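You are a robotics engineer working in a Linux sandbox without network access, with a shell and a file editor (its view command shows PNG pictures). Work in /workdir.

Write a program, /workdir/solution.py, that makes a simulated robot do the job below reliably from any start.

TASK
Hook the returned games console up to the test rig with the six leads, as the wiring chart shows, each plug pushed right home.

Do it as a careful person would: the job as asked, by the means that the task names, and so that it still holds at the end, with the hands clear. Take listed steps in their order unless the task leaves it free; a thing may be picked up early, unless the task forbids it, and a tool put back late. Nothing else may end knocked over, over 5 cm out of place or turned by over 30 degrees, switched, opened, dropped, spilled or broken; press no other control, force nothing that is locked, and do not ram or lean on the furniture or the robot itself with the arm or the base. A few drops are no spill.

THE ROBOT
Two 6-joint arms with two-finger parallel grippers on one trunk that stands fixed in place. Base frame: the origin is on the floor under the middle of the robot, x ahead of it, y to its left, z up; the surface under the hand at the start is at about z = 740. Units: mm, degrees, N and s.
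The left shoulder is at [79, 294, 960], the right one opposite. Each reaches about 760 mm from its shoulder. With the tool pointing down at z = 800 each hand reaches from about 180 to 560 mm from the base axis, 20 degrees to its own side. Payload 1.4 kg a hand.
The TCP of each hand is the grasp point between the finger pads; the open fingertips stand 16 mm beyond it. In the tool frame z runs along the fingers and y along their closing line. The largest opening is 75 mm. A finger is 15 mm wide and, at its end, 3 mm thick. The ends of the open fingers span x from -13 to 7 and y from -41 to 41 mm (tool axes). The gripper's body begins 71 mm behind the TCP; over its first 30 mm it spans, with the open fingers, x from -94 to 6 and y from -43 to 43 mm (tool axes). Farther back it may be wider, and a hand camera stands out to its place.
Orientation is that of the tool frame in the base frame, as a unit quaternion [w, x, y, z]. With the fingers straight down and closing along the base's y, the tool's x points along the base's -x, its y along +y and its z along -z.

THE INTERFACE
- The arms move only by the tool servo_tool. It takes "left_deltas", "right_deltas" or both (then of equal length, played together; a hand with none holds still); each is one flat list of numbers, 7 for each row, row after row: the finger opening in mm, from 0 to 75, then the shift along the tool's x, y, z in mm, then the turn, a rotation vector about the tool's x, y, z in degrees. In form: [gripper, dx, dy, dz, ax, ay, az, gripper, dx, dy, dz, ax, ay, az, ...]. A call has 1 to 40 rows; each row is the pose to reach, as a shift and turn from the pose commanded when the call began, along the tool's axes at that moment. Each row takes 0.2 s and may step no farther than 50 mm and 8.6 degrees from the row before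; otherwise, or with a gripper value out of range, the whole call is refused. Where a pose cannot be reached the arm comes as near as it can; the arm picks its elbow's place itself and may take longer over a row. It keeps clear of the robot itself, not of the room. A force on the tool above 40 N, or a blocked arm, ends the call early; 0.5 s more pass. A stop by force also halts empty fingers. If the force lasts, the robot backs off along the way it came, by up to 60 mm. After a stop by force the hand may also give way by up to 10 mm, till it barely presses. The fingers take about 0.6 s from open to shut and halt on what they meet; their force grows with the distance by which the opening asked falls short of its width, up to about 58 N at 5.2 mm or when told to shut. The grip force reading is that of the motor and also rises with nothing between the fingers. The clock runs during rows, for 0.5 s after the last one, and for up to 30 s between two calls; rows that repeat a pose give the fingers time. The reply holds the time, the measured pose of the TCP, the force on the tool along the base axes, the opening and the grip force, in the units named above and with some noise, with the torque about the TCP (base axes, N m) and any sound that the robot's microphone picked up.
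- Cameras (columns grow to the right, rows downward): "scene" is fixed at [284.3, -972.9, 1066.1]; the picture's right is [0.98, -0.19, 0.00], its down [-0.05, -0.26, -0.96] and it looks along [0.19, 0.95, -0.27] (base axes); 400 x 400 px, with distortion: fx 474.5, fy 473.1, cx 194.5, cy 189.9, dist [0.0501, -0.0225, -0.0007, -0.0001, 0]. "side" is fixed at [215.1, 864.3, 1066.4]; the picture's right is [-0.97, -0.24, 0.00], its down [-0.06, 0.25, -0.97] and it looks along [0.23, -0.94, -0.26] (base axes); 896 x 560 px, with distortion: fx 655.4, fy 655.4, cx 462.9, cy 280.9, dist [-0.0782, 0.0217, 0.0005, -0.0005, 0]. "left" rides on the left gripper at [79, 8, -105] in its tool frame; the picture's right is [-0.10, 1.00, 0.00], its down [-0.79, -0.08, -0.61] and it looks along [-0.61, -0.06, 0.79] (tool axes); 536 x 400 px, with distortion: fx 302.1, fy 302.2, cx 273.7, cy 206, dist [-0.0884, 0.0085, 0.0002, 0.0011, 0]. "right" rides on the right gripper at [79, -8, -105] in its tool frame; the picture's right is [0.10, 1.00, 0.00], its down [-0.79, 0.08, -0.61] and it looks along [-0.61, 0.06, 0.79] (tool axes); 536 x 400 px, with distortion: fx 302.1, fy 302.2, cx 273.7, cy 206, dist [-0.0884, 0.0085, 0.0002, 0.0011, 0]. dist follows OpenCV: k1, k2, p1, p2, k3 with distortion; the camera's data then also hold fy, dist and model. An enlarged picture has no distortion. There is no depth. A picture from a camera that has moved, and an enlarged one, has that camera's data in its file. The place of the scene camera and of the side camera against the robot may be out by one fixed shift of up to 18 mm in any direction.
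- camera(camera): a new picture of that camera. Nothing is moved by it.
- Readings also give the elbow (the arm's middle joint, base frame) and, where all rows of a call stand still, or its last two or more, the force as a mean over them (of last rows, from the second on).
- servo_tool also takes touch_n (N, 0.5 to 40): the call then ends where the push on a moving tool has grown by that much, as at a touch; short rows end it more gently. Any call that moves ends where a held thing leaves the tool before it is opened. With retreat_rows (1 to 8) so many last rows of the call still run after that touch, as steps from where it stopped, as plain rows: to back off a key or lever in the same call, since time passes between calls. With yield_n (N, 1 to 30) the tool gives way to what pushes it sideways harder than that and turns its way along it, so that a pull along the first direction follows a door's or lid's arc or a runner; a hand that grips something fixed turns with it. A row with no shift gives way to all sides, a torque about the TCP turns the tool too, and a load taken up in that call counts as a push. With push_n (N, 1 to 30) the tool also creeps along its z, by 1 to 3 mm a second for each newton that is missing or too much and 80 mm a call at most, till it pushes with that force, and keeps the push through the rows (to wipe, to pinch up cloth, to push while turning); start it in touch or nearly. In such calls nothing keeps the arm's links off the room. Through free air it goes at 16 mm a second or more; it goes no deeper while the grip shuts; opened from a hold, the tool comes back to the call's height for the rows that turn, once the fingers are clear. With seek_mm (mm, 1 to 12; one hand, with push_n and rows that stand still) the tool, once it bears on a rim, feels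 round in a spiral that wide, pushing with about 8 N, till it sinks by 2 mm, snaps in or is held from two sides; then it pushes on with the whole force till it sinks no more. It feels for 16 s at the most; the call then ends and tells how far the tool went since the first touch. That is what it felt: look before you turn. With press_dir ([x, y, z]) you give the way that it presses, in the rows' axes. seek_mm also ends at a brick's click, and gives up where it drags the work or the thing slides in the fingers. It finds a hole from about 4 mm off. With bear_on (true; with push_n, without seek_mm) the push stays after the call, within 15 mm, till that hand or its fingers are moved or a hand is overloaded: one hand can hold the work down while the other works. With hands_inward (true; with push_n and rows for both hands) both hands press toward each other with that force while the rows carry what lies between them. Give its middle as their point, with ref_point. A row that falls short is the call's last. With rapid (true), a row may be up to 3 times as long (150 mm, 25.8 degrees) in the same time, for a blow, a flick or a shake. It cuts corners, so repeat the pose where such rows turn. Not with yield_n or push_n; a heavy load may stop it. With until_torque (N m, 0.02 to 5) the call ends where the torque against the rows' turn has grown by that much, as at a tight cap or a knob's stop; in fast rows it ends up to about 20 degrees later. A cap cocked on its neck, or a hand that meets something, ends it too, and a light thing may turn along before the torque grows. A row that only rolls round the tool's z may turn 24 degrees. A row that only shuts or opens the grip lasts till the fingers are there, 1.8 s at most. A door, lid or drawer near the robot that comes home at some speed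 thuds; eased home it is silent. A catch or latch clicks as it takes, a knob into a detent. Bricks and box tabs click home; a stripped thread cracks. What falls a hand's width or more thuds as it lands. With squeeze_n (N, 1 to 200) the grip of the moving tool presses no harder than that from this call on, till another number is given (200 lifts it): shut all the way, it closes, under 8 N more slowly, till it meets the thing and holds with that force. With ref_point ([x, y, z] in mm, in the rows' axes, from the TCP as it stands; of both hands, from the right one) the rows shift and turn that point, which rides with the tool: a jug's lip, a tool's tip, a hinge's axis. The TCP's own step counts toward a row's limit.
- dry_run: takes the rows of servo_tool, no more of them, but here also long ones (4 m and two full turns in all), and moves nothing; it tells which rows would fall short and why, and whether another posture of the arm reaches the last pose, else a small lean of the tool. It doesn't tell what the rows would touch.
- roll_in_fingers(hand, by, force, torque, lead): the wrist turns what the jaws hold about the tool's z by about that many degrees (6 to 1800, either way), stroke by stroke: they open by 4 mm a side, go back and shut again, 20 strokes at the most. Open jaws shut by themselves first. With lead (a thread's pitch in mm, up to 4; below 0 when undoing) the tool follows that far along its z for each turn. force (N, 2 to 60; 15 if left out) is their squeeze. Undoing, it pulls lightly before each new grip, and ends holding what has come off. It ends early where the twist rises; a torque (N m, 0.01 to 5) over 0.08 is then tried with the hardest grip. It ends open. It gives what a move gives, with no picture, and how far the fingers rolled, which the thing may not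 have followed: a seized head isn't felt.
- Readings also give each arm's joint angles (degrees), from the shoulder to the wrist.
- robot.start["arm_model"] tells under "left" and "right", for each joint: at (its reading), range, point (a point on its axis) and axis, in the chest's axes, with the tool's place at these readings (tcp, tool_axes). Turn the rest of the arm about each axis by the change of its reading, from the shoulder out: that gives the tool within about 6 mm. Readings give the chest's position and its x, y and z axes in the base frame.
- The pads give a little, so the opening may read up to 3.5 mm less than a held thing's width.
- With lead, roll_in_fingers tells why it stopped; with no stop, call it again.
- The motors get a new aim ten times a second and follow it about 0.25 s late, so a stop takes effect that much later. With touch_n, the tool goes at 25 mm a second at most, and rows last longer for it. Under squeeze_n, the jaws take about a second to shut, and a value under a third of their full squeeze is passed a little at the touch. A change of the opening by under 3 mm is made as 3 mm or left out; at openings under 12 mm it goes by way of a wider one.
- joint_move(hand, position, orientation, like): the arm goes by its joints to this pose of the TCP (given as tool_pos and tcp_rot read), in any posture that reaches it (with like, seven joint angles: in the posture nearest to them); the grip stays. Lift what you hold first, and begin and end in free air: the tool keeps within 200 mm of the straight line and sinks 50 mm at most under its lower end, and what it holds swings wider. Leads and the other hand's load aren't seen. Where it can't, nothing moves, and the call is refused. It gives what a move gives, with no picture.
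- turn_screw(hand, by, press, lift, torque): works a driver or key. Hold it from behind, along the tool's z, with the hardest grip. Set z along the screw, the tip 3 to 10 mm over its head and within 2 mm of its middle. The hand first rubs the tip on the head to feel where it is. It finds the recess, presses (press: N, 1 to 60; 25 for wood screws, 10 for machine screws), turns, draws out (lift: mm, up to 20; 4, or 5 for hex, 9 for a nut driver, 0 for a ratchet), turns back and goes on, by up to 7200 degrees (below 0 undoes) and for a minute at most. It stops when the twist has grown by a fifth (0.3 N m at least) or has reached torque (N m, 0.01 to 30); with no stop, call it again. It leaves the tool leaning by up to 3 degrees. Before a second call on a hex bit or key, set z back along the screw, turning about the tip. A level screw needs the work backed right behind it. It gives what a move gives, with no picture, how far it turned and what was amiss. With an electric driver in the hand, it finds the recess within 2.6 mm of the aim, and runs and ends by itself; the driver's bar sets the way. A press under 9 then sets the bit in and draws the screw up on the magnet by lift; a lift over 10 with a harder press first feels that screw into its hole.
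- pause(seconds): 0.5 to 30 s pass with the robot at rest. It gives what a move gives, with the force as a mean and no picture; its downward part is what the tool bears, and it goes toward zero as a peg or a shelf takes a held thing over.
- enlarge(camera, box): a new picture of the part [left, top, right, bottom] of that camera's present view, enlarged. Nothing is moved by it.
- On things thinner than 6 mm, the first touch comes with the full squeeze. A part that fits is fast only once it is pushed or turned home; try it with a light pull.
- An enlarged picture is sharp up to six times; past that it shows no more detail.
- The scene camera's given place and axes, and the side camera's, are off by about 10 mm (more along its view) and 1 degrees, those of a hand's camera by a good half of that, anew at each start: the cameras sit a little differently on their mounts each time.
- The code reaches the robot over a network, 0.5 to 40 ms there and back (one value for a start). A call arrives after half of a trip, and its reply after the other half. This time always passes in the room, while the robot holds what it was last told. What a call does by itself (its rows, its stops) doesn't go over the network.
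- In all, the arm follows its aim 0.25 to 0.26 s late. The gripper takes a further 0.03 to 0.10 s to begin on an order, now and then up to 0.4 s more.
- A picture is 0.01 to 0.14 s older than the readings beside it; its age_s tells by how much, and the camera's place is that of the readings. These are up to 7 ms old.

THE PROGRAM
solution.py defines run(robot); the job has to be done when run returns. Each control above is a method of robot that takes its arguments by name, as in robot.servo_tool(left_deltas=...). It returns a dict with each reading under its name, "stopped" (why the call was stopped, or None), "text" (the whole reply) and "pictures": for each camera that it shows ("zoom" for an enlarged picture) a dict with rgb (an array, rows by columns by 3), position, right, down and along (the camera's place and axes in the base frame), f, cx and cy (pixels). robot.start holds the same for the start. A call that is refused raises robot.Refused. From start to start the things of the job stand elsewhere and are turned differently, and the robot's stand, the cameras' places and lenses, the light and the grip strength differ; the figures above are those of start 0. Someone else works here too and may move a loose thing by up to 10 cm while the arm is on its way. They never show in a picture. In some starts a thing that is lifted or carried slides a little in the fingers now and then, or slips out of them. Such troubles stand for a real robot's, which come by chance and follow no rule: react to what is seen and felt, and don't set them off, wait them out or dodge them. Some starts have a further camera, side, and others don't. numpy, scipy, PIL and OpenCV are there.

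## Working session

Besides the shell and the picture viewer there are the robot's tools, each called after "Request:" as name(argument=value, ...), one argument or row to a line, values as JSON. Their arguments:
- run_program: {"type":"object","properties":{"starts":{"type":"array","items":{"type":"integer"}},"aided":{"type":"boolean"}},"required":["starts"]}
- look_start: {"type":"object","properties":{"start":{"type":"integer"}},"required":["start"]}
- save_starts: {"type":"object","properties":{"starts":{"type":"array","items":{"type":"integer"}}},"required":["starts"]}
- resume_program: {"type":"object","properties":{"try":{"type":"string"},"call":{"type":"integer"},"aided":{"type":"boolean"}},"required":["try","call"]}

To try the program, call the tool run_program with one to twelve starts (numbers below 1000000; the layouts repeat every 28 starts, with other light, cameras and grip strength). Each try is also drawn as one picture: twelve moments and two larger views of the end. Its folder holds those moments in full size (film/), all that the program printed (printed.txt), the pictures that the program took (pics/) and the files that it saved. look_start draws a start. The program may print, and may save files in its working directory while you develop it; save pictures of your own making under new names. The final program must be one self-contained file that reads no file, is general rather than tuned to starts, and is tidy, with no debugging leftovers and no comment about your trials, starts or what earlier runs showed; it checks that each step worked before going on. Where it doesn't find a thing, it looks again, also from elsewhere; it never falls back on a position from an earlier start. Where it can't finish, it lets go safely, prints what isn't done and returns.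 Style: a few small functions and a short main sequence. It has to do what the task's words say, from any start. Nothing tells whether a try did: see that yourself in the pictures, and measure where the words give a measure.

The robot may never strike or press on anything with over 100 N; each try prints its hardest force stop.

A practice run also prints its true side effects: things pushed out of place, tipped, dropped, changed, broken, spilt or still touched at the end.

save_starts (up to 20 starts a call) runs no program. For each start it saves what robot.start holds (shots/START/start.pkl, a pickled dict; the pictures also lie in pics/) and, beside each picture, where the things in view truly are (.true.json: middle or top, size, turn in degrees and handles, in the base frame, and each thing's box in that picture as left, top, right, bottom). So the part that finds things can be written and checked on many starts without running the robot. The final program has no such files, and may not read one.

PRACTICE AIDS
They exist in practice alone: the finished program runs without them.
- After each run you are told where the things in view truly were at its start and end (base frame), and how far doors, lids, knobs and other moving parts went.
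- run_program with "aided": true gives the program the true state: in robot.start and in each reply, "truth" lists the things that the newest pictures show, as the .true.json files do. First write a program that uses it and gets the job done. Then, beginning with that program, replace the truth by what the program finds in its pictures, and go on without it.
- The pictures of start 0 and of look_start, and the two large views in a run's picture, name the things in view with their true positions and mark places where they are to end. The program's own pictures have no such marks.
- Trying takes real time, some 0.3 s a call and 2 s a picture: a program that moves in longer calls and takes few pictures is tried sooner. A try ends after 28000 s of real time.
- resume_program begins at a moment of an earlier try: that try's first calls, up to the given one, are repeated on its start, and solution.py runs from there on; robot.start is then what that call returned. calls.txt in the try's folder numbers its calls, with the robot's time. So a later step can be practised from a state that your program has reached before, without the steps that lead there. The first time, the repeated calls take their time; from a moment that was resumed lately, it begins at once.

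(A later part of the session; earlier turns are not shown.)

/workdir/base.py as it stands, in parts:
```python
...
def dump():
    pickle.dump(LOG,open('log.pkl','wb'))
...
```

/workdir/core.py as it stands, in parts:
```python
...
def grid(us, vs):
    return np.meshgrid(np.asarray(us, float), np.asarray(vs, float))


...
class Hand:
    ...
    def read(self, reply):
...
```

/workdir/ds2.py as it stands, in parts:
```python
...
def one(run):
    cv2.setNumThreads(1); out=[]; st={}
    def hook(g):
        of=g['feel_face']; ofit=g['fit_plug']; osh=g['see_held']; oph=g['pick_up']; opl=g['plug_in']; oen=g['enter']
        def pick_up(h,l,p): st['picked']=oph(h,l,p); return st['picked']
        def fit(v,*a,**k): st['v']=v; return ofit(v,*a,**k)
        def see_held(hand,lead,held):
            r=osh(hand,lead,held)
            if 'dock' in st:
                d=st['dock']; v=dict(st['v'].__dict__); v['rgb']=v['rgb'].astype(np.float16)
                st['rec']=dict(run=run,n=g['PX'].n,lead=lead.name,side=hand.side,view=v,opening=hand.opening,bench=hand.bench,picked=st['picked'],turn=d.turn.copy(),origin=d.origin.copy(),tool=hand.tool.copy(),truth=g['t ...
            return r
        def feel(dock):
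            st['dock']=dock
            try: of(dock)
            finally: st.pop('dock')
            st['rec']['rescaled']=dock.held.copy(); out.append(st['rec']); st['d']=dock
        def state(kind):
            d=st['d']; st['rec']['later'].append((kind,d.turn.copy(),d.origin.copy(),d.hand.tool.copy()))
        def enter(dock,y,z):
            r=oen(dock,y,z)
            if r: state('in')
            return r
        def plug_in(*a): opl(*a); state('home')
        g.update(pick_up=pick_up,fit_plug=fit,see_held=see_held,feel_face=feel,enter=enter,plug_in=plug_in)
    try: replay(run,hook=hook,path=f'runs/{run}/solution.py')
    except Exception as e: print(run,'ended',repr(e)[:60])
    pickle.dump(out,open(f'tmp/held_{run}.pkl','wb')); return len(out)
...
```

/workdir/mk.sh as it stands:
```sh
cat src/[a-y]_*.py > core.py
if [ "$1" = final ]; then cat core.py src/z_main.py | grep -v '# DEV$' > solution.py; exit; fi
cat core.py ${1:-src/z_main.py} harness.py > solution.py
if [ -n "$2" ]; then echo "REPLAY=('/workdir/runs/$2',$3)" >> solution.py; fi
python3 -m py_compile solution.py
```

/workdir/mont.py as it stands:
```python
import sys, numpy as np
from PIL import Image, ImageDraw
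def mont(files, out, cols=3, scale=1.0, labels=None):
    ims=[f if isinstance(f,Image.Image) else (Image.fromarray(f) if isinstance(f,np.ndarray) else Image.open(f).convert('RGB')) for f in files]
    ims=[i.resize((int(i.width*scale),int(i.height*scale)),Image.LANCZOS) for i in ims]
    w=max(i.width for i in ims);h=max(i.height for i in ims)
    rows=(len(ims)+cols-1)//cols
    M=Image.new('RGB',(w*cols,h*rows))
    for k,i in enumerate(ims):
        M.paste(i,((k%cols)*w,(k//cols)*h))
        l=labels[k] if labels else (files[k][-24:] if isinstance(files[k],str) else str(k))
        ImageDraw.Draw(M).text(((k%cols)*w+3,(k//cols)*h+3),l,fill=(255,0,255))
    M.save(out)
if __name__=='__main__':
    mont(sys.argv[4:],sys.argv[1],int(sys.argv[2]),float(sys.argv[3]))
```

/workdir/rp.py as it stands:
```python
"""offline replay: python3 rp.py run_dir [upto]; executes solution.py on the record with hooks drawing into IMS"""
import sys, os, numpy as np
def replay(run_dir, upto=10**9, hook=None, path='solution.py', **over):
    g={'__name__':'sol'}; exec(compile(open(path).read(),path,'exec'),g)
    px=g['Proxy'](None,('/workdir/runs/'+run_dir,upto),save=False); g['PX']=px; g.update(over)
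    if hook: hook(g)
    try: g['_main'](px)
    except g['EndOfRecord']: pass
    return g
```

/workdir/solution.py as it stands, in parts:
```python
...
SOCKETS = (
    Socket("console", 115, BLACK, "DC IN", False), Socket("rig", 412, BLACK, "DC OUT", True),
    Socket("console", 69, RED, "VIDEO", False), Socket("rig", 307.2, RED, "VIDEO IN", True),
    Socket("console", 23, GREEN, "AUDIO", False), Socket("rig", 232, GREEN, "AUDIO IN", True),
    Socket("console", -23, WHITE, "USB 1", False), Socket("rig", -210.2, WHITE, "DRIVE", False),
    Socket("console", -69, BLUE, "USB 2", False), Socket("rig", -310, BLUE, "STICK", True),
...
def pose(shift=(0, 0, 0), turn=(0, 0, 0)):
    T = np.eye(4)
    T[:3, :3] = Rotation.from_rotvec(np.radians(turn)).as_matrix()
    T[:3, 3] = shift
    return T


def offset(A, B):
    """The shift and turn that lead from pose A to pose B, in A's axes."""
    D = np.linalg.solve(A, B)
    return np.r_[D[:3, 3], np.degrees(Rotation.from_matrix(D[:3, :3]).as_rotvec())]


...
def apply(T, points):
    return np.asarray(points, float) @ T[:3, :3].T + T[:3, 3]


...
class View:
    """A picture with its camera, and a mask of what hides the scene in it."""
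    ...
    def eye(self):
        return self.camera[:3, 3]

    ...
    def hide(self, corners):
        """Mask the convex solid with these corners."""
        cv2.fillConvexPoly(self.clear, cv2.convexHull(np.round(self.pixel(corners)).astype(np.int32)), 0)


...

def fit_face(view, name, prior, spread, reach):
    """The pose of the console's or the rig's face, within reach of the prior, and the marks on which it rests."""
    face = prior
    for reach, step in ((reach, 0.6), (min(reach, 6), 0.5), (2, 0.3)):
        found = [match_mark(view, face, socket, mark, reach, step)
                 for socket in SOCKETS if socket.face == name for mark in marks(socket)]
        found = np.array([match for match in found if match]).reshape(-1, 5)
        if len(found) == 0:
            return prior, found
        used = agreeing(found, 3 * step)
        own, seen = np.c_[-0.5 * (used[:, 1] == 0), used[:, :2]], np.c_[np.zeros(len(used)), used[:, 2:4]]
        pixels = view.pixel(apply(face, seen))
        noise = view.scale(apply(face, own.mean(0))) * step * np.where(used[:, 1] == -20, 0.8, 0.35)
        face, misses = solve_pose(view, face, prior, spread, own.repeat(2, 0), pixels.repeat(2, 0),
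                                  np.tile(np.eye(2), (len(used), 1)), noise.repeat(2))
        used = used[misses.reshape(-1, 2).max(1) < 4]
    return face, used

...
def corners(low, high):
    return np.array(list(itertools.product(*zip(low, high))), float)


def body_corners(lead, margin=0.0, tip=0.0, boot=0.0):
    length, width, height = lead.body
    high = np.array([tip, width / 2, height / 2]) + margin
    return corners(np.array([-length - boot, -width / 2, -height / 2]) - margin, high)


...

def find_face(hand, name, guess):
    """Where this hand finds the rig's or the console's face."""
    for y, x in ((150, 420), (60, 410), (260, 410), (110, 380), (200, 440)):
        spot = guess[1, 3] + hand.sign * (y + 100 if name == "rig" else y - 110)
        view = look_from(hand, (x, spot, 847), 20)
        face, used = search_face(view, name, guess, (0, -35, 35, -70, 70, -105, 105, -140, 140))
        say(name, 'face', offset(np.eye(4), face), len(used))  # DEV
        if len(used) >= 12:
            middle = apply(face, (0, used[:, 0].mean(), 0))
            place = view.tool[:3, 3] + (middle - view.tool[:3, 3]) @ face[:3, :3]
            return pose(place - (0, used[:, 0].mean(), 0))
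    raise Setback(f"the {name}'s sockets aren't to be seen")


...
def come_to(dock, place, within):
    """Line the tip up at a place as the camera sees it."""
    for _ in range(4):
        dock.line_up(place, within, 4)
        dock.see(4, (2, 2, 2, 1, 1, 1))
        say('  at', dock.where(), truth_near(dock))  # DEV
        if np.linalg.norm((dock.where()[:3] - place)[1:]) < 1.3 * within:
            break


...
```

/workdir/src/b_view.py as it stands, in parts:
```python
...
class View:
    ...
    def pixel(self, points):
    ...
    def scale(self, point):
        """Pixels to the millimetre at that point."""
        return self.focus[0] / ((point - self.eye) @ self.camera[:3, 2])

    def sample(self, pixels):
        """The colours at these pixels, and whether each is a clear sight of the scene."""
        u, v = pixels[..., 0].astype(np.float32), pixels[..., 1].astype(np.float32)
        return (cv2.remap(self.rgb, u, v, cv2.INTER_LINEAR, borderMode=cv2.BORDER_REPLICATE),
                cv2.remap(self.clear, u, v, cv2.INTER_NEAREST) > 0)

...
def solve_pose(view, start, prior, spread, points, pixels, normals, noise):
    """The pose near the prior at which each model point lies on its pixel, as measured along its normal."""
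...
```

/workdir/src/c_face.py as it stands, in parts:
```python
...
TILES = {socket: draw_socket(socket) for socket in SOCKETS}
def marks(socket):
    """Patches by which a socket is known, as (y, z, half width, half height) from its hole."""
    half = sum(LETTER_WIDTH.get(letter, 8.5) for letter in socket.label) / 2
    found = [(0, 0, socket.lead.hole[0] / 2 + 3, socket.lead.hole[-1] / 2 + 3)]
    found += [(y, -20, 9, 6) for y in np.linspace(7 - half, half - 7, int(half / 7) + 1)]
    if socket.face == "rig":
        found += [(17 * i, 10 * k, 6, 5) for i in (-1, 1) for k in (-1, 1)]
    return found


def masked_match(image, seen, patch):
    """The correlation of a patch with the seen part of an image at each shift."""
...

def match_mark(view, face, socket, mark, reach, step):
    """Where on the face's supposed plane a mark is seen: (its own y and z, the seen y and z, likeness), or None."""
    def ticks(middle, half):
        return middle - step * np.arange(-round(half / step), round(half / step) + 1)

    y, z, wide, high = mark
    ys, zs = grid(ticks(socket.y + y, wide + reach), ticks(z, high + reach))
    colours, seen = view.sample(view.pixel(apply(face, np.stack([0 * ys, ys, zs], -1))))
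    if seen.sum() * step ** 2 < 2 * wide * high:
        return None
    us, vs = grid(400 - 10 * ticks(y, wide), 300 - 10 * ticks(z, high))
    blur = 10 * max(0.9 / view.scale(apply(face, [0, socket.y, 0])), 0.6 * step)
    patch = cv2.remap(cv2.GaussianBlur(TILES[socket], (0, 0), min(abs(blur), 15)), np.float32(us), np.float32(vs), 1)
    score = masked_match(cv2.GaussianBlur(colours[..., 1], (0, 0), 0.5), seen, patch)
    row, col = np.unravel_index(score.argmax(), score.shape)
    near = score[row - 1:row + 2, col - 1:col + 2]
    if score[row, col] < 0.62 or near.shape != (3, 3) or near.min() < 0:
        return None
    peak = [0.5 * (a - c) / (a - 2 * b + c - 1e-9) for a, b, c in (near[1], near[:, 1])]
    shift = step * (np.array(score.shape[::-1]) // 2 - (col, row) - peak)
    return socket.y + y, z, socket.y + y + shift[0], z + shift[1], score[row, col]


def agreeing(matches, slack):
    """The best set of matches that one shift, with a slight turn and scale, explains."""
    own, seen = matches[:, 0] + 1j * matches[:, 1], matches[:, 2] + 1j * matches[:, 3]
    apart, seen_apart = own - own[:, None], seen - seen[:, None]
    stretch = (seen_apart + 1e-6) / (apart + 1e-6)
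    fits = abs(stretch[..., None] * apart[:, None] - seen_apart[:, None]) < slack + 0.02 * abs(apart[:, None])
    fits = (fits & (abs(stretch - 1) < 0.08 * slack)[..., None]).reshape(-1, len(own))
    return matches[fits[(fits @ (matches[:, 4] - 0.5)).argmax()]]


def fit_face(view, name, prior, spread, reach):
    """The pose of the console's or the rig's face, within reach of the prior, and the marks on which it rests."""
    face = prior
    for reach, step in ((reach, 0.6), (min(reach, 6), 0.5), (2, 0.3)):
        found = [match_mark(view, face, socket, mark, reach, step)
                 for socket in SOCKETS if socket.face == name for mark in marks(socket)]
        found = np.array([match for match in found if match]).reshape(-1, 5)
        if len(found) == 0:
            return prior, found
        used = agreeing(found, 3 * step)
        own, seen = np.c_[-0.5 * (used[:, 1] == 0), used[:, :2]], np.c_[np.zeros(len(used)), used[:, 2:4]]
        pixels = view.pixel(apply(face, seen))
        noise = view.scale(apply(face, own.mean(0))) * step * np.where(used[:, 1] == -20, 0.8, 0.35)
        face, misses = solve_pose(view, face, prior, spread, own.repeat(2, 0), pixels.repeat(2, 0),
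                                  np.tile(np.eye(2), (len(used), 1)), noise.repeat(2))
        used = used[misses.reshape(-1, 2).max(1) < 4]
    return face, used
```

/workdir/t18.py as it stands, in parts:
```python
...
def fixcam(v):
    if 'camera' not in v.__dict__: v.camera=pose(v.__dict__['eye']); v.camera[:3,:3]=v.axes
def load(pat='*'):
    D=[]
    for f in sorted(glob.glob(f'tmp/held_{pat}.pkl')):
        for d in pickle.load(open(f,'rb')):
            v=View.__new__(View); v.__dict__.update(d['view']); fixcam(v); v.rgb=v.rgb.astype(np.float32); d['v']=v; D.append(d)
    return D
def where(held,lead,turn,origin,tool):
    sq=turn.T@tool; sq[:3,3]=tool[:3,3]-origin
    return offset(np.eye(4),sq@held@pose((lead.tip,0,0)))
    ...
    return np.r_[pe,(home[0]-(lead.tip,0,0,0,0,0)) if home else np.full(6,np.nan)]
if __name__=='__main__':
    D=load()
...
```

View /workdir/tmp/a.png

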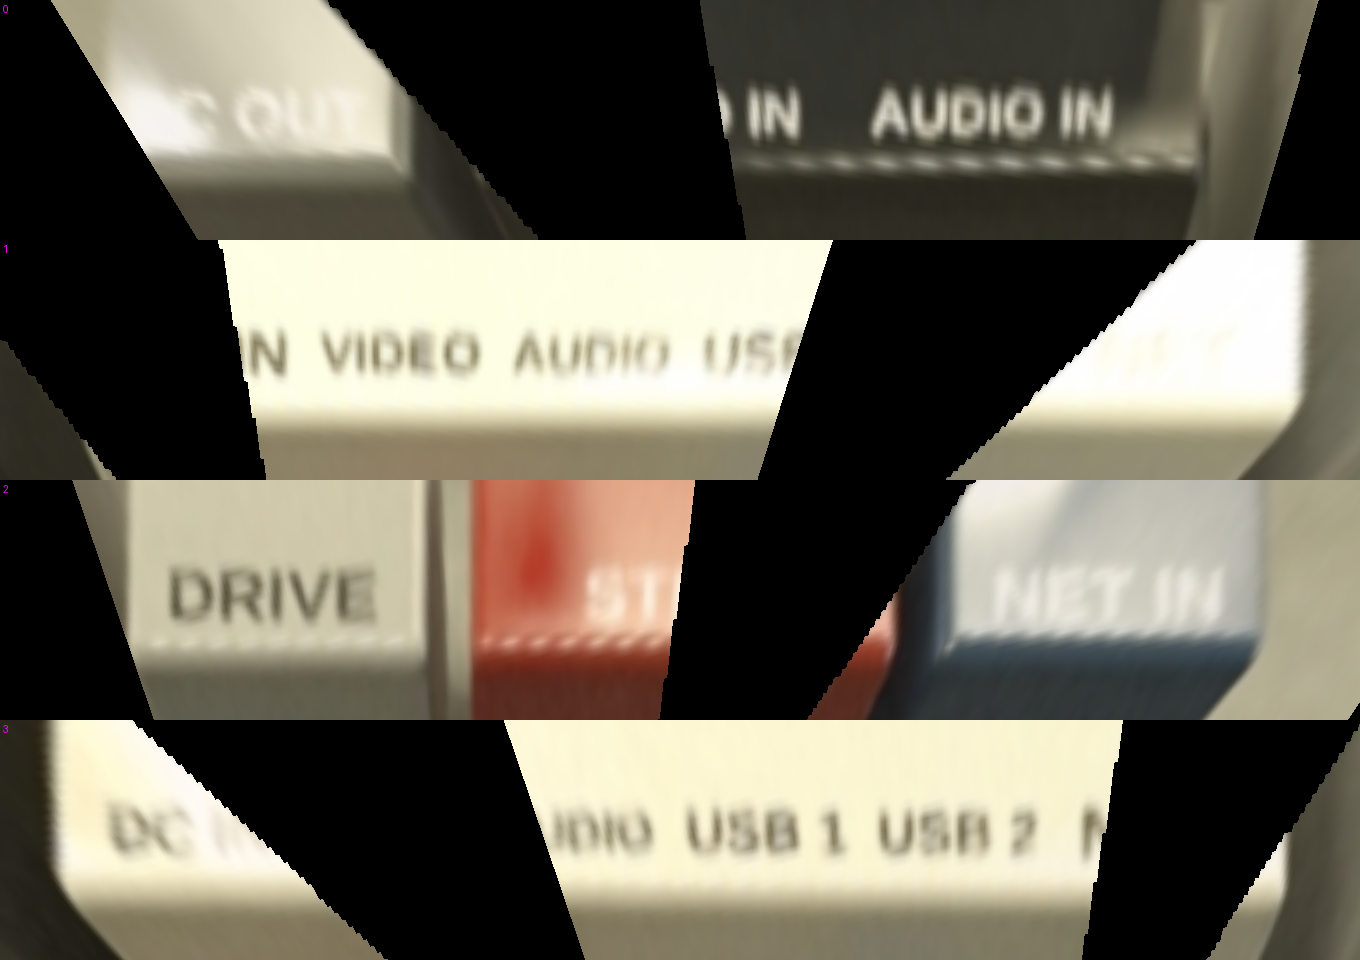

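```bash
cd /workdir; cat > ds3.py <<'E'
"""dump every docking view"""
from rp import *
import sys,pickle,cv2
from multiprocessing import Pool
def one(run):
    cv2.setNumThreads(1); out=[]; st={'seated':[],'ff':{}}
    def hook(g):
        of=g['fit_face']; D=g['Dock']; osee=D.see; opl=g['plug_in']; off=g['find_face']
        def fit(v,*a): st['v']=v; st['r']=of(v,*a); return st['r']
        def find_face(hand,name,guess):
            r=off(hand,name,guess); st['ff'][hand.side,name]=st['r'][0]; return r
        def see(self,reach,spread):
            d=dict(run=run,id=id(self),socket=self.socket.label,seated=[s.label for s in st['seated']],origin=self.origin.copy(),turn=self.turn.copy(),held=self.held.copy(),reach=reach,opening=self.hand.opening,tool=self.hand.tool.copy(),first=st['ff'][self.hand.side,self.socket.face])
            st.setdefault('keep',[]).append(self)
            try: osee(self,reach,spread)
            finally:
                v=dict(st['v'].__dict__); v['rgb']=np.uint8(v['rgb']+.5); d.update(view=v,n=g['PX'].n,where=self.where(),used=len(st['r'][1]),truth=g['truth_near'](self)); out.append(d)
        def plug_in(h,s,held): opl(h,s,held); st['seated'].append(s)
        g.update(fit_face=fit,plug_in=plug_in,find_face=find_face); D.see=see
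    try: replay(run,hook=hook,path=f'runs/{run}/solution.py')
    except Exception as e: print(run,'ended',repr(e)[:60])
    pickle.dump(out,open(f'tmp/see_{run}.pkl','wb')); return len(out)
if __name__=='__main__': print(Pool(2).map(one,sys.argv[1:]))
E
python3 ds3.py 022_start0 022_start8 022_start9 022_start2 | grep -v FAILED
cat > t23.py <<'E'
from t18 import *
from mont import mont
S={s.label:s for s in SOCKETS}
def loads():
    G={}
    for f in sorted(glob.glob('tmp/see_*.pkl')):
        for d in pickle.load(open(f,'rb')): G.setdefault((d['run'],d['id']),[]).append(d)
    return list(G.values())
def view(d):
    v=View.__new__(View); v.__dict__.update(d['view']); fixcam(v); v.rgb=v.rgb.astype(np.float32); v.clear=v.clear.copy(); return v
def chain(g):
    s=S[g[0]['socket']]; lead=s.lead; origin=g[0]['origin']; turn=np.eye(4); turn[:3,:3]=g[0]['first'][:3,:3]; out=[]
    for k,d in enumerate(g):
        v=view(d); half=np.array([lead.hole[0],lead.hole[-1]])/2
        v.hide(apply(v.tool@d['held'],corners((0,*-half),(lead.tip+.5,*half))))
        at=v.tool[:3,3]; prior=pose(at)@turn@pose(origin-at-(0,s.y,0))
        for o in map(S.get,d['seated']):
            if o.face==s.face:
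                P=prior@pose((0,o.y,0)); v.hide(apply(P,body_corners(o.lead,0.5))); v.hide(apply(P,corners((-o.lead.body[0]-25,-4,-4),(0,4,4))))
        con=s.face=='console'
        reach,spread=((24,(12,12,8,1.5,1.5,3)) if k==0 else (8,(4,4,4,.7,.7,.7)) if k==1 else (4,(1.5,1.5,1.5,.3,.3,.3)) if d['reach']==4 else (d['reach'],(8 if con else 4,3,2,.4,.6,2 if con else .6)))
        # priors about the socket itself
        face,used=fit_face(v,s.face,prior,spread,reach) if not hasattr(core,'NEW') else fit_face(v,s,prior,spread,reach)
        own=[u for u in used if u[0]==s.y and u[1]==0]
        if len(used)>=3:
            turn[:3,:3]=face[:3,:3]; origin=at+(apply(face,(0,s.y,0))-at)@face[:3,:3]
        out.append((len(used),len(own),where(d['held'],lead,turn,origin,d['tool']),offset(prior,face),face,used))
    return out
if __name__=='__main__':
    cv2.setNumThreads(1); G=loads(); G=[g for g in G if min(d['used'] for d in g)<10]
    for g,res in zip(G,Pool(2).map(chain,G)):
        print(g[0]['run'][-1],g[0]['n'],g[0]['socket'],'old',[d['used'] for d in g][:14],'new',[r[0] for r in res][:14],'own',sum(r[1] for r in res),'first',res[0][3][3:])
E
python3 t23.py
```

```text
[980 1425s] seated 8
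022_start2 ended FakeRefused('it found no way there; nothing moved')
022_start8 ended FakeRefused('it found no way there; nothing moved')
[624 830s] seated 4
[182, 81, 72, 37]
0 74 VIDEO old [19, 19, 19, 19, 18, 19, 19, 18, 17, 17, 17, 18, 18, 18] new [19, 19, 19, 19, 18, 19, 19, 18, 17, 17, 17, 18, 18, 18] own 1 first [-0.  -0.5  0.1]
0 365 NET IN old [13, 8, 6, 6, 6, 6, 6, 6, 6, 6, 6, 6, 6, 6] new [13, 7, 5, 5, 6, 5, 5, 6, 5, 5, 5, 6, 5, 5] own 0 first [-1.3 -0.   0. ]
0 692 DRIVE old [11, 9, 7, 6, 5] new [12, 9, 7, 6, 5] own 0 first [ 0.   0.  -0.5]
0 783 DC IN old [8, 8, 7, 7, 7, 7, 7, 7, 7] new [7, 9, 9, 8, 8, 8, 8, 8, 8] own 0 first [ 0.4 -0.8 -0.7]
0 833 VIDEO old [6, 6, 6, 6, 6, 6, 5] new [4, 7, 7, 7, 7, 7, 7] own 0 first [ 0.3 -0.5 -0.8]
0 887 NET IN old [13, 6, 6, 6, 6, 6, 6, 7, 8] new [13, 5, 5, 5, 6, 5, 5, 7, 7] own 0 first [-1.2 -0.1  0. ]
0 936 NET old [6, 2] new [5, 2] own 0 first [-0.4 -0.6 -1.4]
0 971 DRIVE old [7, 5] new [8, 5] own 0 first [ 0.2 -0.3 -0.3]
8 320 AUDIO IN old [14, 12, 10, 9, 9, 10, 9, 8, 8, 8] new [13, 12, 10, 9, 9, 9, 9, 8, 8, 8] own 0 first [ 0.  -0.1  0.1]
8 375 NET IN old [12, 11, 9, 7, 7, 7, 4] new [12, 11, 9, 7, 7, 7, 5] own 0 first [-1.2  0.9  0.3]
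8 478 DC IN old [10, 9, 10, 9, 8, 9, 8, 7, 7] new [7, 9, 9, 9, 8, 9, 7, 7, 7] own 0 first [ 0.7 -0.9 -1.3]
8 529 USB 1 old [6, 4] new [6, 8] own 0 first [ 0.3 -0.1 -1.6]
9 247 DC IN old [15, 14, 14, 14, 16, 14, 15, 15, 14, 14, 14, 14, 14, 14] new [16, 15, 15, 15, 16, 14, 15, 15, 14, 14, 14, 14, 14, 14] own 0 first [ 0.9 -1.   0.5]
9 331 NET IN old [13, 11, 10, 7, 8, 9, 5] new [12, 11, 9, 7, 7, 8, 5] own 0 first [ 0.7  0.4  0.1]
9 404 USB 1 old [4] new [12] own 0 first [-0.  -1.1  8.8]
9 478 NET IN old [13, 11, 10, 7, 8, 9, 8, 8, 3] new [12, 11, 9, 7, 7, 8, 7, 7, 5] own 0 first [ 0.7  0.5  0.1]
9 557 USB 1 old [9, 12, 11, 10, 11, 10, 11, 9, 11, 15] new [13, 12, 10, 10, 10, 10, 11, 9, 11, 15] own 0 first [-0.1 -0.8  8.7]
9 616 DRIVE old [7, 5] new [7, 5] own 0 first [-0.3 -0.2 -0.2]
```

```bash
cd /workdir; python3 - <<'E'
p='src/c_face.py'; s=open(p).read()
s=s.replace('''    found += [(y, -20, 9, 6) for y in np.linspace(7 - half, half - 7, int(half / 7) + 1)]''','''    found += [(y, -20, 7, 6) for y in np.linspace(4 - half, half - 4, int(half / 4.2) + 1)]''')
a=s.index('def match_mark'); b=s.index('def agreeing')
s=s[:a]+'''def match_mark(view, frame, socket, mark, reach, step):
    """How far from its supposed place on the face a socket's mark is seen, and how like it is, or None."""
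    def ticks(middle, half):
        return middle - step * np.arange(-round(half / step), round(half / step) + 1)

    y, z, wide, high = mark
    ys, zs = grid(ticks(y, wide + reach), ticks(z, high + reach))
    colours, seen = view.sample(view.pixel(apply(frame, np.stack([0 * ys, ys, zs], -1))))
    if seen.sum() * step ** 2 < 2 * wide * high:
        return None
    us, vs = grid(400 - 10 * ticks(y, wide), 300 - 10 * ticks(z, high))
    blur = 10 * max(0.9 / view.scale(frame[:3, 3]), 0.6 * step)
    patch = cv2.remap(cv2.GaussianBlur(TILES[socket], (0, 0), min(blur, 15)), np.float32(us), np.float32(vs), 1)
    score = masked_match(cv2.GaussianBlur(colours[..., 1], (0, 0), 0.5), seen, patch)
    row, col = np.unravel_index(score.argmax(), score.shape)
    near = score[row - 1:row + 2, col - 1:col + 2]
    if score[row, col] < 0.62 or near.shape != (3, 3) or near.min() < 0:
        return None
    peak = [0.5 * (a - c) / (a - 2 * b + c - 1e-9) for a, b, c in (near[1], near[:, 1])]
    return *(step * (np.array(score.shape[::-1]) // 2 - (col, row) - peak)), score[row, col]


'''+s[b:]
s=s.replace('''    own, seen = matches[:, 0] + 1j * matches[:, 1], matches[:, 2] + 1j * matches[:, 3]
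''','''    own = matches[:, 0] + 1j * matches[:, 1]
    seen = own + matches[:, 2] + 1j * matches[:, 3]
''')
a=s.index('def fit_face')
s=s[:a]+'''def fit_socket(view, socket, prior, spread, reach):
    """A socket's pose within reach of the prior, by all the marks on its face, and how many of them agree."""
    frame = prior
    for reach, step in ((reach, 0.6), (min(reach, 6), 0.5), (2, 0.3)):
        found = [(other.y - socket.y + mark[0], mark[1], *match)
                 for other in SOCKETS if other.face == socket.face for mark in marks(other)
                 if (match := match_mark(view, frame @ pose((0, other.y - socket.y, 0)), other, mark, reach, step))]
        if len(found) < 2:
            return prior, 0
        used = agreeing(np.array(found), 3 * step)
        own = np.c_[-0.5 * (used[:, 1] == 0), used[:, :2]]
        pixels = view.pixel(apply(frame, np.c_[np.zeros(len(used)), used[:, :2] + used[:, 2:4]]))
        noise = view.scale(apply(frame, own.mean(0))) * step * np.where(used[:, 1] == -20, 1.1, 0.35)
        frame, misses = solve_pose(view, frame, prior, spread, own.repeat(2, 0), pixels.repeat(2, 0),
                                   np.tile(np.eye(2), (len(used), 1)), noise.repeat(2))
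    return frame, (misses.reshape(-1, 2).max(1) < 3).sum()
'''
open(p,'w').write(s)
s=open('t23.py').read()
a=s.index('        at=v.tool'); b=s.index('    return out')
s=s[:a]+'''        at=v.tool[:3,3]; prior=pose(at)@turn@pose(origin-at)
        con=s.face=='console'
        reach,spread=((24,(12,12,8,1.5,1.5,3)) if k==0 else (8,(4,4,4,.7,.7,.7)) if k==1 else (4,(1.5,1.5,1.5,.3,.3,.3)) if d['reach']==4 else (d['reach'],(8 if con else 4,3,2,.4,.6,2 if con else .6)))
        face,n=fit_socket(v,s,prior,spread,reach)
        if n>=3:
            turn[:3,:3]=face[:3,:3]; origin=at+(face[:3,3]-at)@face[:3,:3]
        out.append((int(n),0,where(d['held'],lead,turn,origin,d['tool']),offset(prior,face),face))
'''+s[b:]
s=s.replace("'own',sum(r[1] for r in res),'first',res[0][3][3:])","'rms diff',np.sqrt(np.mean([(r[2]-d['where'])**2 for r,d in zip(res[2:-1],g[2:-1])] or [[0]],0))[:3])")
open('t23.py','w').write(s)
E
sh mk.sh; python3 t23.py
```

```text
0 74 VIDEO old [19, 19, 19, 19, 18, 19, 19, 18, 17, 17, 17, 18, 18, 18] new [27, 27, 27, 27, 25, 27, 27, 25, 25, 24, 24, 25, 24, 25] rms diff [ 0.  0.  0.]
0 365 NET IN old [13, 8, 6, 6, 6, 6, 6, 6, 6, 6, 6, 6, 6, 6] new [17, 11, 8, 7, 8, 8, 8, 8, 8, 8, 8, 8, 8, 8] rms diff [ 0.6  0.2  0.2]
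0 692 DRIVE old [11, 9, 7, 6, 5] new [14, 11, 8, 8, 6] rms diff [ 0.1  0.   0. ]
0 783 DC IN old [8, 8, 7, 7, 7, 7, 7, 7, 7] new [13, 12, 12, 11, 12, 12, 12, 11, 11] rms diff [ 0.4  0.1  0.2]
0 833 VIDEO old [6, 6, 6, 6, 6, 6, 5] new [10, 9, 12, 12, 12, 12, 10] rms diff [ 0.1  0.   0.1]
0 887 NET IN old [13, 6, 6, 6, 6, 6, 6, 7, 8] new [17, 8, 9, 9, 8, 8, 9, 10, 10] rms diff [ 0.5  0.2  0.2]
0 936 NET old [6, 2] new [9, 6] rms diff [ 0.]
0 971 DRIVE old [7, 5] new [8, 6] rms diff [ 0.]
8 320 AUDIO IN old [14, 12, 10, 9, 9, 10, 9, 8, 8, 8] new [18, 16, 14, 13, 13, 12, 13, 12, 12, 12] rms diff [ 0.2  0.1  0.1]
8 375 NET IN old [12, 11, 9, 7, 7, 7, 4] new [15, 13, 12, 8, 10, 10, 7] rms diff [ 0.2  0.1  0.1]
8 478 DC IN old [10, 9, 10, 9, 8, 9, 8, 7, 7] new [15, 14, 15, 14, 14, 14, 12, 9, 10] rms diff [ 0.2  0.   0.1]
8 529 USB 1 old [6, 4] new [10, 13] rms diff [ 0.]
9 247 DC IN old [15, 14, 14, 14, 16, 14, 15, 15, 14, 14, 14, 14, 14, 14] new [23, 23, 21, 21, 24, 22, 23, 22, 20, 20, 21, 21, 23, 22] rms diff [ 0.1  0.   0.1]
9 331 NET IN old [13, 11, 10, 7, 8, 9, 5] new [18, 15, 14, 10, 10, 12, 7] rms diff [ 0.5  0.2  0.2]
9 404 USB 1 old [4] new [16] rms diff [ 0.]
9 478 NET IN old [13, 11, 10, 7, 8, 9, 8, 8, 3] new [17, 13, 13, 9, 11, 12, 10, 10, 7] rms diff [ 0.3  0.1  0.1]
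9 557 USB 1 old [9, 12, 11, 10, 11, 10, 11, 9, 11, 15] new [18, 17, 16, 16, 16, 14, 17, 13, 14, 22] rms diff [ 0.  0.  0.]
9 616 DRIVE old [7, 5] new [10, 6] rms diff [ 0.]
```

```bash
cd /workdir; ls src; wc -l src/*; cat mk.sh; cat src/a_head.py src/b_view.py src/c_face.py
```

```text
a_head.py
b_view.py
c_face.py
d_plug.py
d_spot.py
e_hand.py
f_find.py
g_pick.py
h_dock.py
z_main.py
   82 src/a_head.py
   56 src/b_view.py
   97 src/c_face.py
  114 src/d_plug.py
   35 src/d_spot.py
  173 src/e_hand.py
   84 src/f_find.py
  101 src/g_pick.py
  124 src/h_dock.py
   52 src/z_main.py
  918 total
cat src/[a-y]_*.py > core.py
if [ "$1" = final ]; then cat core.py src/z_main.py | grep -v '# DEV$' > solution.py; exit; fi
cat core.py ${1:-src/z_main.py} harness.py > solution.py
if [ -n "$2" ]; then echo "REPLAY=('/workdir/runs/$2',$3)" >> solution.py; fi
python3 -m py_compile solution.py
"""Wire the games console to the test rig with the six leads.

Lengths are in mm, angles in degrees, poses are 4 x 4 matrices.  A plug's frame has its origin in the middle of the
body's front, x toward the tip and z up.  A socket's frame has its origin on the box's face, x into the box, z up.
"""
import itertools
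from collections import namedtuple

import cv2
import numpy as np
from PIL import Image, ImageDraw, ImageFont
from scipy.spatial.transform import Rotation

Lead = namedtuple("Lead", "name hand body tip hole cable")
Socket = namedtuple("Socket", "face y lead label light_label")

# body: length, width, height; tip: its length; hole: width and height, or a diameter; cable: its length
BLACK = Lead("black", "left", (32, 13, 13), 10, (7.0,), 370)
RED = Lead("red", "left", (34, 21, 12), 9, (15.6, 6.1), 366)
GREEN = Lead("green", "left", (28, 12, 12), 14, (4.9,), 288)
WHITE = Lead("white", "right", (32, 17, 10), 9, (13.8, 6.2), 280)
BLUE = Lead("blue", "right", (32, 17, 10), 9, (13.8, 6.2), 370)
YELLOW = Lead("yellow", "right", (30, 15, 14), 14, (13.5, 9.6), 375)
LEADS = (BLACK, RED, GREEN, WHITE, BLUE, YELLOW)

# The wiring chart, with each socket's place along the console's face or along the row of the rig's boxes.
SOCKETS = (
    Socket("console", 115, BLACK, "DC IN", False), Socket("rig", 412, BLACK, "DC OUT", True),
    Socket("console", 69, RED, "VIDEO", False), Socket("rig", 307.2, RED, "VIDEO IN", True),
    Socket("console", 23, GREEN, "AUDIO", False), Socket("rig", 232, GREEN, "AUDIO IN", True),
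    Socket("console", -23, WHITE, "USB 1", False), Socket("rig", -210.2, WHITE, "DRIVE", False),
    Socket("console", -69, BLUE, "USB 2", False), Socket("rig", -310, BLUE, "STICK", True),
    Socket("console", -115, YELLOW, "NET", False), Socket("rig", -412, YELLOW, "NET IN", True),
)
LETTER_WIDTH = {" ": 3.26, "I": 3.26, "1": 6.55, "2": 6.55, "T": 7.2, "E": 7.85, "S": 7.85, "V": 7.85, "O": 9.15}
BENCH = 740
SOCKET_HEIGHT = 34


class Setback(Exception):
    """A step didn't work out."""


def check(condition, trouble):
    if not condition:
        raise Setback(trouble)


# ---------------------------------------------------------------- geometry

def pose(shift=(0, 0, 0), turn=(0, 0, 0)):
    T = np.eye(4)
    T[:3, :3] = Rotation.from_rotvec(np.radians(turn)).as_matrix()
    T[:3, 3] = shift
    return T


def offset(A, B):
    """The shift and turn that lead from pose A to pose B, in A's axes."""
    D = np.linalg.solve(A, B)
    return np.r_[D[:3, 3], np.degrees(Rotation.from_matrix(D[:3, :3]).as_rotvec())]


def moved(T, step):
    return T @ pose(step[:3], step[3:])


def apply(T, points):
    return np.asarray(points, float) @ T[:3, :3].T + T[:3, 3]


def unit(v):
    return v / (np.linalg.norm(v, axis=-1, keepdims=True) + 1e-12)


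def heading(T):
    return np.degrees(np.arctan2(T[1, 0], T[0, 0]))


def grid(us, vs):
    return np.meshgrid(np.asarray(us, float), np.asarray(vs, float))


# ---------------------------------------------------------------- pictures

class View:
    """A picture with its camera, and a mask of what hides the scene in it."""

    def __init__(self, picture):
        self.rgb = cv2.GaussianBlur(picture["rgb"].astype(np.float32), (0, 0), 0.6)
        axes = Rotation.from_matrix(np.array([picture[k] for k in ("right", "down", "along")]).T)
        self.camera = pose(picture["position"], np.degrees(axes.as_rotvec()))
        self.focus = np.array([picture["f"], picture.get("fy", picture["f"])])
        self.centre = np.array([picture["cx"], picture["cy"]])
        self.dist = np.asarray(picture.get("dist", np.zeros(5)), float)
        self.clear = np.ones(self.rgb.shape[:2], np.uint8)

    @property
    def eye(self):
        return self.camera[:3, 3]

    def pixel(self, points):
        d = (points - self.eye) @ self.camera[:3, :3]
        x, y = np.moveaxis(np.clip(d[..., :2] / np.maximum(d[..., 2:], 1), -1.8, 1.8), -1, 0)
        k1, k2, p1, p2, _ = self.dist
        r2 = x * x + y * y
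        k = 1 + k1 * r2 + k2 * r2 * r2
        bent = [x * k + 2 * p1 * x * y + p2 * (r2 + 2 * x * x), y * k + 2 * p2 * x * y + p1 * (r2 + 2 * y * y)]
        return np.stack(bent, -1) * self.focus + self.centre

    def scale(self, point):
        """Pixels to the millimetre at that point."""
        return self.focus[0] / ((point - self.eye) @ self.camera[:3, 2])

    def sample(self, pixels):
        """The colours at these pixels, and whether each is a clear sight of the scene."""
        u, v = pixels[..., 0].astype(np.float32), pixels[..., 1].astype(np.float32)
        return (cv2.remap(self.rgb, u, v, cv2.INTER_LINEAR, borderMode=cv2.BORDER_REPLICATE),
                cv2.remap(self.clear, u, v, cv2.INTER_NEAREST) > 0)

    def hide(self, corners):
        """Mask the convex solid with these corners."""
        cv2.fillConvexPoly(self.clear, cv2.convexHull(np.round(self.pixel(corners)).astype(np.int32)), 0)


def solve_pose(view, start, prior, spread, points, pixels, normals, noise):
    """The pose near the prior at which each model point lies on its pixel, as measured along its normal."""
    def misses(x):
        return ((view.pixel(apply(moved(prior, x), points)) - pixels) * normals).sum(1) / noise

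    x = offset(prior, start)
    for width in (30, 10, 5, 3, 2, 2):
        r = misses(x)
        J = np.array([misses(x + 0.01 * e) - r for e in np.eye(6)]).T / 0.01
        weighted = J.T / (1 + (r / width) ** 2)
        x = x - np.linalg.solve(weighted @ J + np.diag(np.power(spread, -2.0)), weighted @ r + x / np.square(spread))
    return moved(prior, x), np.abs(misses(x))


# ---------------------------------------------------------------- the boxes' faces

def draw_socket(socket):
    """How a socket looks with its label and plate: 10 pixels to the mm, the hole at column 400 and row 300."""
    tile = np.full((700, 800), 190 if socket.face == "console" else 80 if socket.light_label else 150, np.uint8)
    if socket.face == "rig":
        tile[300 - 124:300 + 125, 400 - 191:400 + 192] = 200
    half = np.round(np.array(socket.lead.hole) * 5).astype(int)
    if len(half) == 1:
        cv2.circle(tile, (400, 300), int(half[0]), 60, -1)
    else:
        tile[300 - half[1]:301 + half[1], 400 - half[0]:401 + half[0]] = 60
    ink = Image.new("L", tile.shape[::-1])
    widths = [10 * LETTER_WIDTH.get(letter, 8.5) for letter in socket.label]
    for letter, left, width in zip(socket.label, 397 - sum(widths) / 2 + np.cumsum([0] + widths), widths):
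        ImageDraw.Draw(ink).text((left + width / 2, 541), letter, 255, ImageFont.load_default(110), "ms", stroke_width=3)
    return np.float32(tile + np.asarray(ink) / 255 * ((200.0 if socket.light_label else 50.0) - tile))


TILES = {socket: draw_socket(socket) for socket in SOCKETS}


def marks(socket):
    """Patches by which a socket is known, as (y, z, half width, half height) from its hole."""
    half = sum(LETTER_WIDTH.get(letter, 8.5) for letter in socket.label) / 2
    found = [(0, 0, socket.lead.hole[0] / 2 + 3, socket.lead.hole[-1] / 2 + 3)]
    found += [(y, -20, 7, 6) for y in np.linspace(4 - half, half - 4, int(half / 4.2) + 1)]
    if socket.face == "rig":
        found += [(17 * i, 10 * k, 6, 5) for i in (-1, 1) for k in (-1, 1)]
    return found


def masked_match(image, seen, patch):
    """The correlation of a patch with the seen part of an image at each shift."""
    def slide(a, b):
        return cv2.matchTemplate(a, b, cv2.TM_CCORR)

    m = seen.astype(np.float32)
    image, patch, ones = (image - image.mean()) * m, patch - patch.mean(), np.ones_like(patch)
    n = slide(m, ones) + 1e-3
    a, b = slide(image, ones), slide(m, patch)
    image_spread = np.maximum(slide(image * image, ones) - a * a / n, 0) + 2 * n
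    patch_spread = np.maximum(slide(m, patch * patch) - b * b / n, 1e-3)
    enough = (n > 0.55 * patch.size) & (patch_spread > 0.55 * (patch * patch).sum())
    return np.where(enough, (slide(image, patch) - a * b / n) / np.sqrt(image_spread * patch_spread), -1)


def match_mark(view, frame, socket, mark, reach, step):
    """How far from its supposed place on the face a socket's mark is seen, and how like it is, or None."""
    def ticks(middle, half):
        return middle - step * np.arange(-round(half / step), round(half / step) + 1)

    y, z, wide, high = mark
    ys, zs = grid(ticks(y, wide + reach), ticks(z, high + reach))
    colours, seen = view.sample(view.pixel(apply(frame, np.stack([0 * ys, ys, zs], -1))))
    if seen.sum() * step ** 2 < 2 * wide * high:
        return None
    us, vs = grid(400 - 10 * ticks(y, wide), 300 - 10 * ticks(z, high))
    blur = 10 * max(0.9 / view.scale(frame[:3, 3]), 0.6 * step)
    patch = cv2.remap(cv2.GaussianBlur(TILES[socket], (0, 0), min(blur, 15)), np.float32(us), np.float32(vs), 1)
    score = masked_match(cv2.GaussianBlur(colours[..., 1], (0, 0), 0.5), seen, patch)
    row, col = np.unravel_index(score.argmax(), score.shape)
    near = score[row - 1:row + 2, col - 1:col + 2]
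    if score[row, col] < 0.62 or near.shape != (3, 3) or near.min() < 0:
        return None
    peak = [0.5 * (a - c) / (a - 2 * b + c - 1e-9) for a, b, c in (near[1], near[:, 1])]
    return *(step * (np.array(score.shape[::-1]) // 2 - (col, row) - peak)), score[row, col]


def agreeing(matches, slack):
    """The best set of matches that one shift, with a slight turn and scale, explains."""
    own = matches[:, 0] + 1j * matches[:, 1]
    seen = own + matches[:, 2] + 1j * matches[:, 3]
    apart, seen_apart = own - own[:, None], seen - seen[:, None]
    stretch = (seen_apart + 1e-6) / (apart + 1e-6)
    fits = abs(stretch[..., None] * apart[:, None] - seen_apart[:, None]) < slack + 0.02 * abs(apart[:, None])
    fits = (fits & (abs(stretch - 1) < 0.08 * slack)[..., None]).reshape(-1, len(own))
    return matches[fits[(fits @ (matches[:, 4] - 0.5)).argmax()]]


def fit_socket(view, socket, prior, spread, reach):
    """A socket's pose within reach of the prior, by all the marks on its face, and how many of them agree."""
    frame = prior
    for reach, step in ((reach, 0.6), (min(reach, 6), 0.5), (2, 0.3)):
        found = [(other.y - socket.y + mark[0], mark[1], *match)
                 for other in SOCKETS if other.face == socket.face for mark in marks(other)
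                 if (match := match_mark(view, frame @ pose((0, other.y - socket.y, 0)), other, mark, reach, step))]
        if len(found) < 2:
            return prior, 0
        used = agreeing(np.array(found), 3 * step)
        own = np.c_[-0.5 * (used[:, 1] == 0), used[:, :2]]
        pixels = view.pixel(apply(frame, np.c_[np.zeros(len(used)), used[:, :2] + used[:, 2:4]]))
        noise = view.scale(apply(frame, own.mean(0))) * step * np.where(used[:, 1] == -20, 1.1, 0.35)
        frame, misses = solve_pose(view, frame, prior, spread, own.repeat(2, 0), pixels.repeat(2, 0),
                                   np.tile(np.eye(2), (len(used), 1)), noise.repeat(2))
    return frame, (misses.reshape(-1, 2).max(1) < 3).sum()
```

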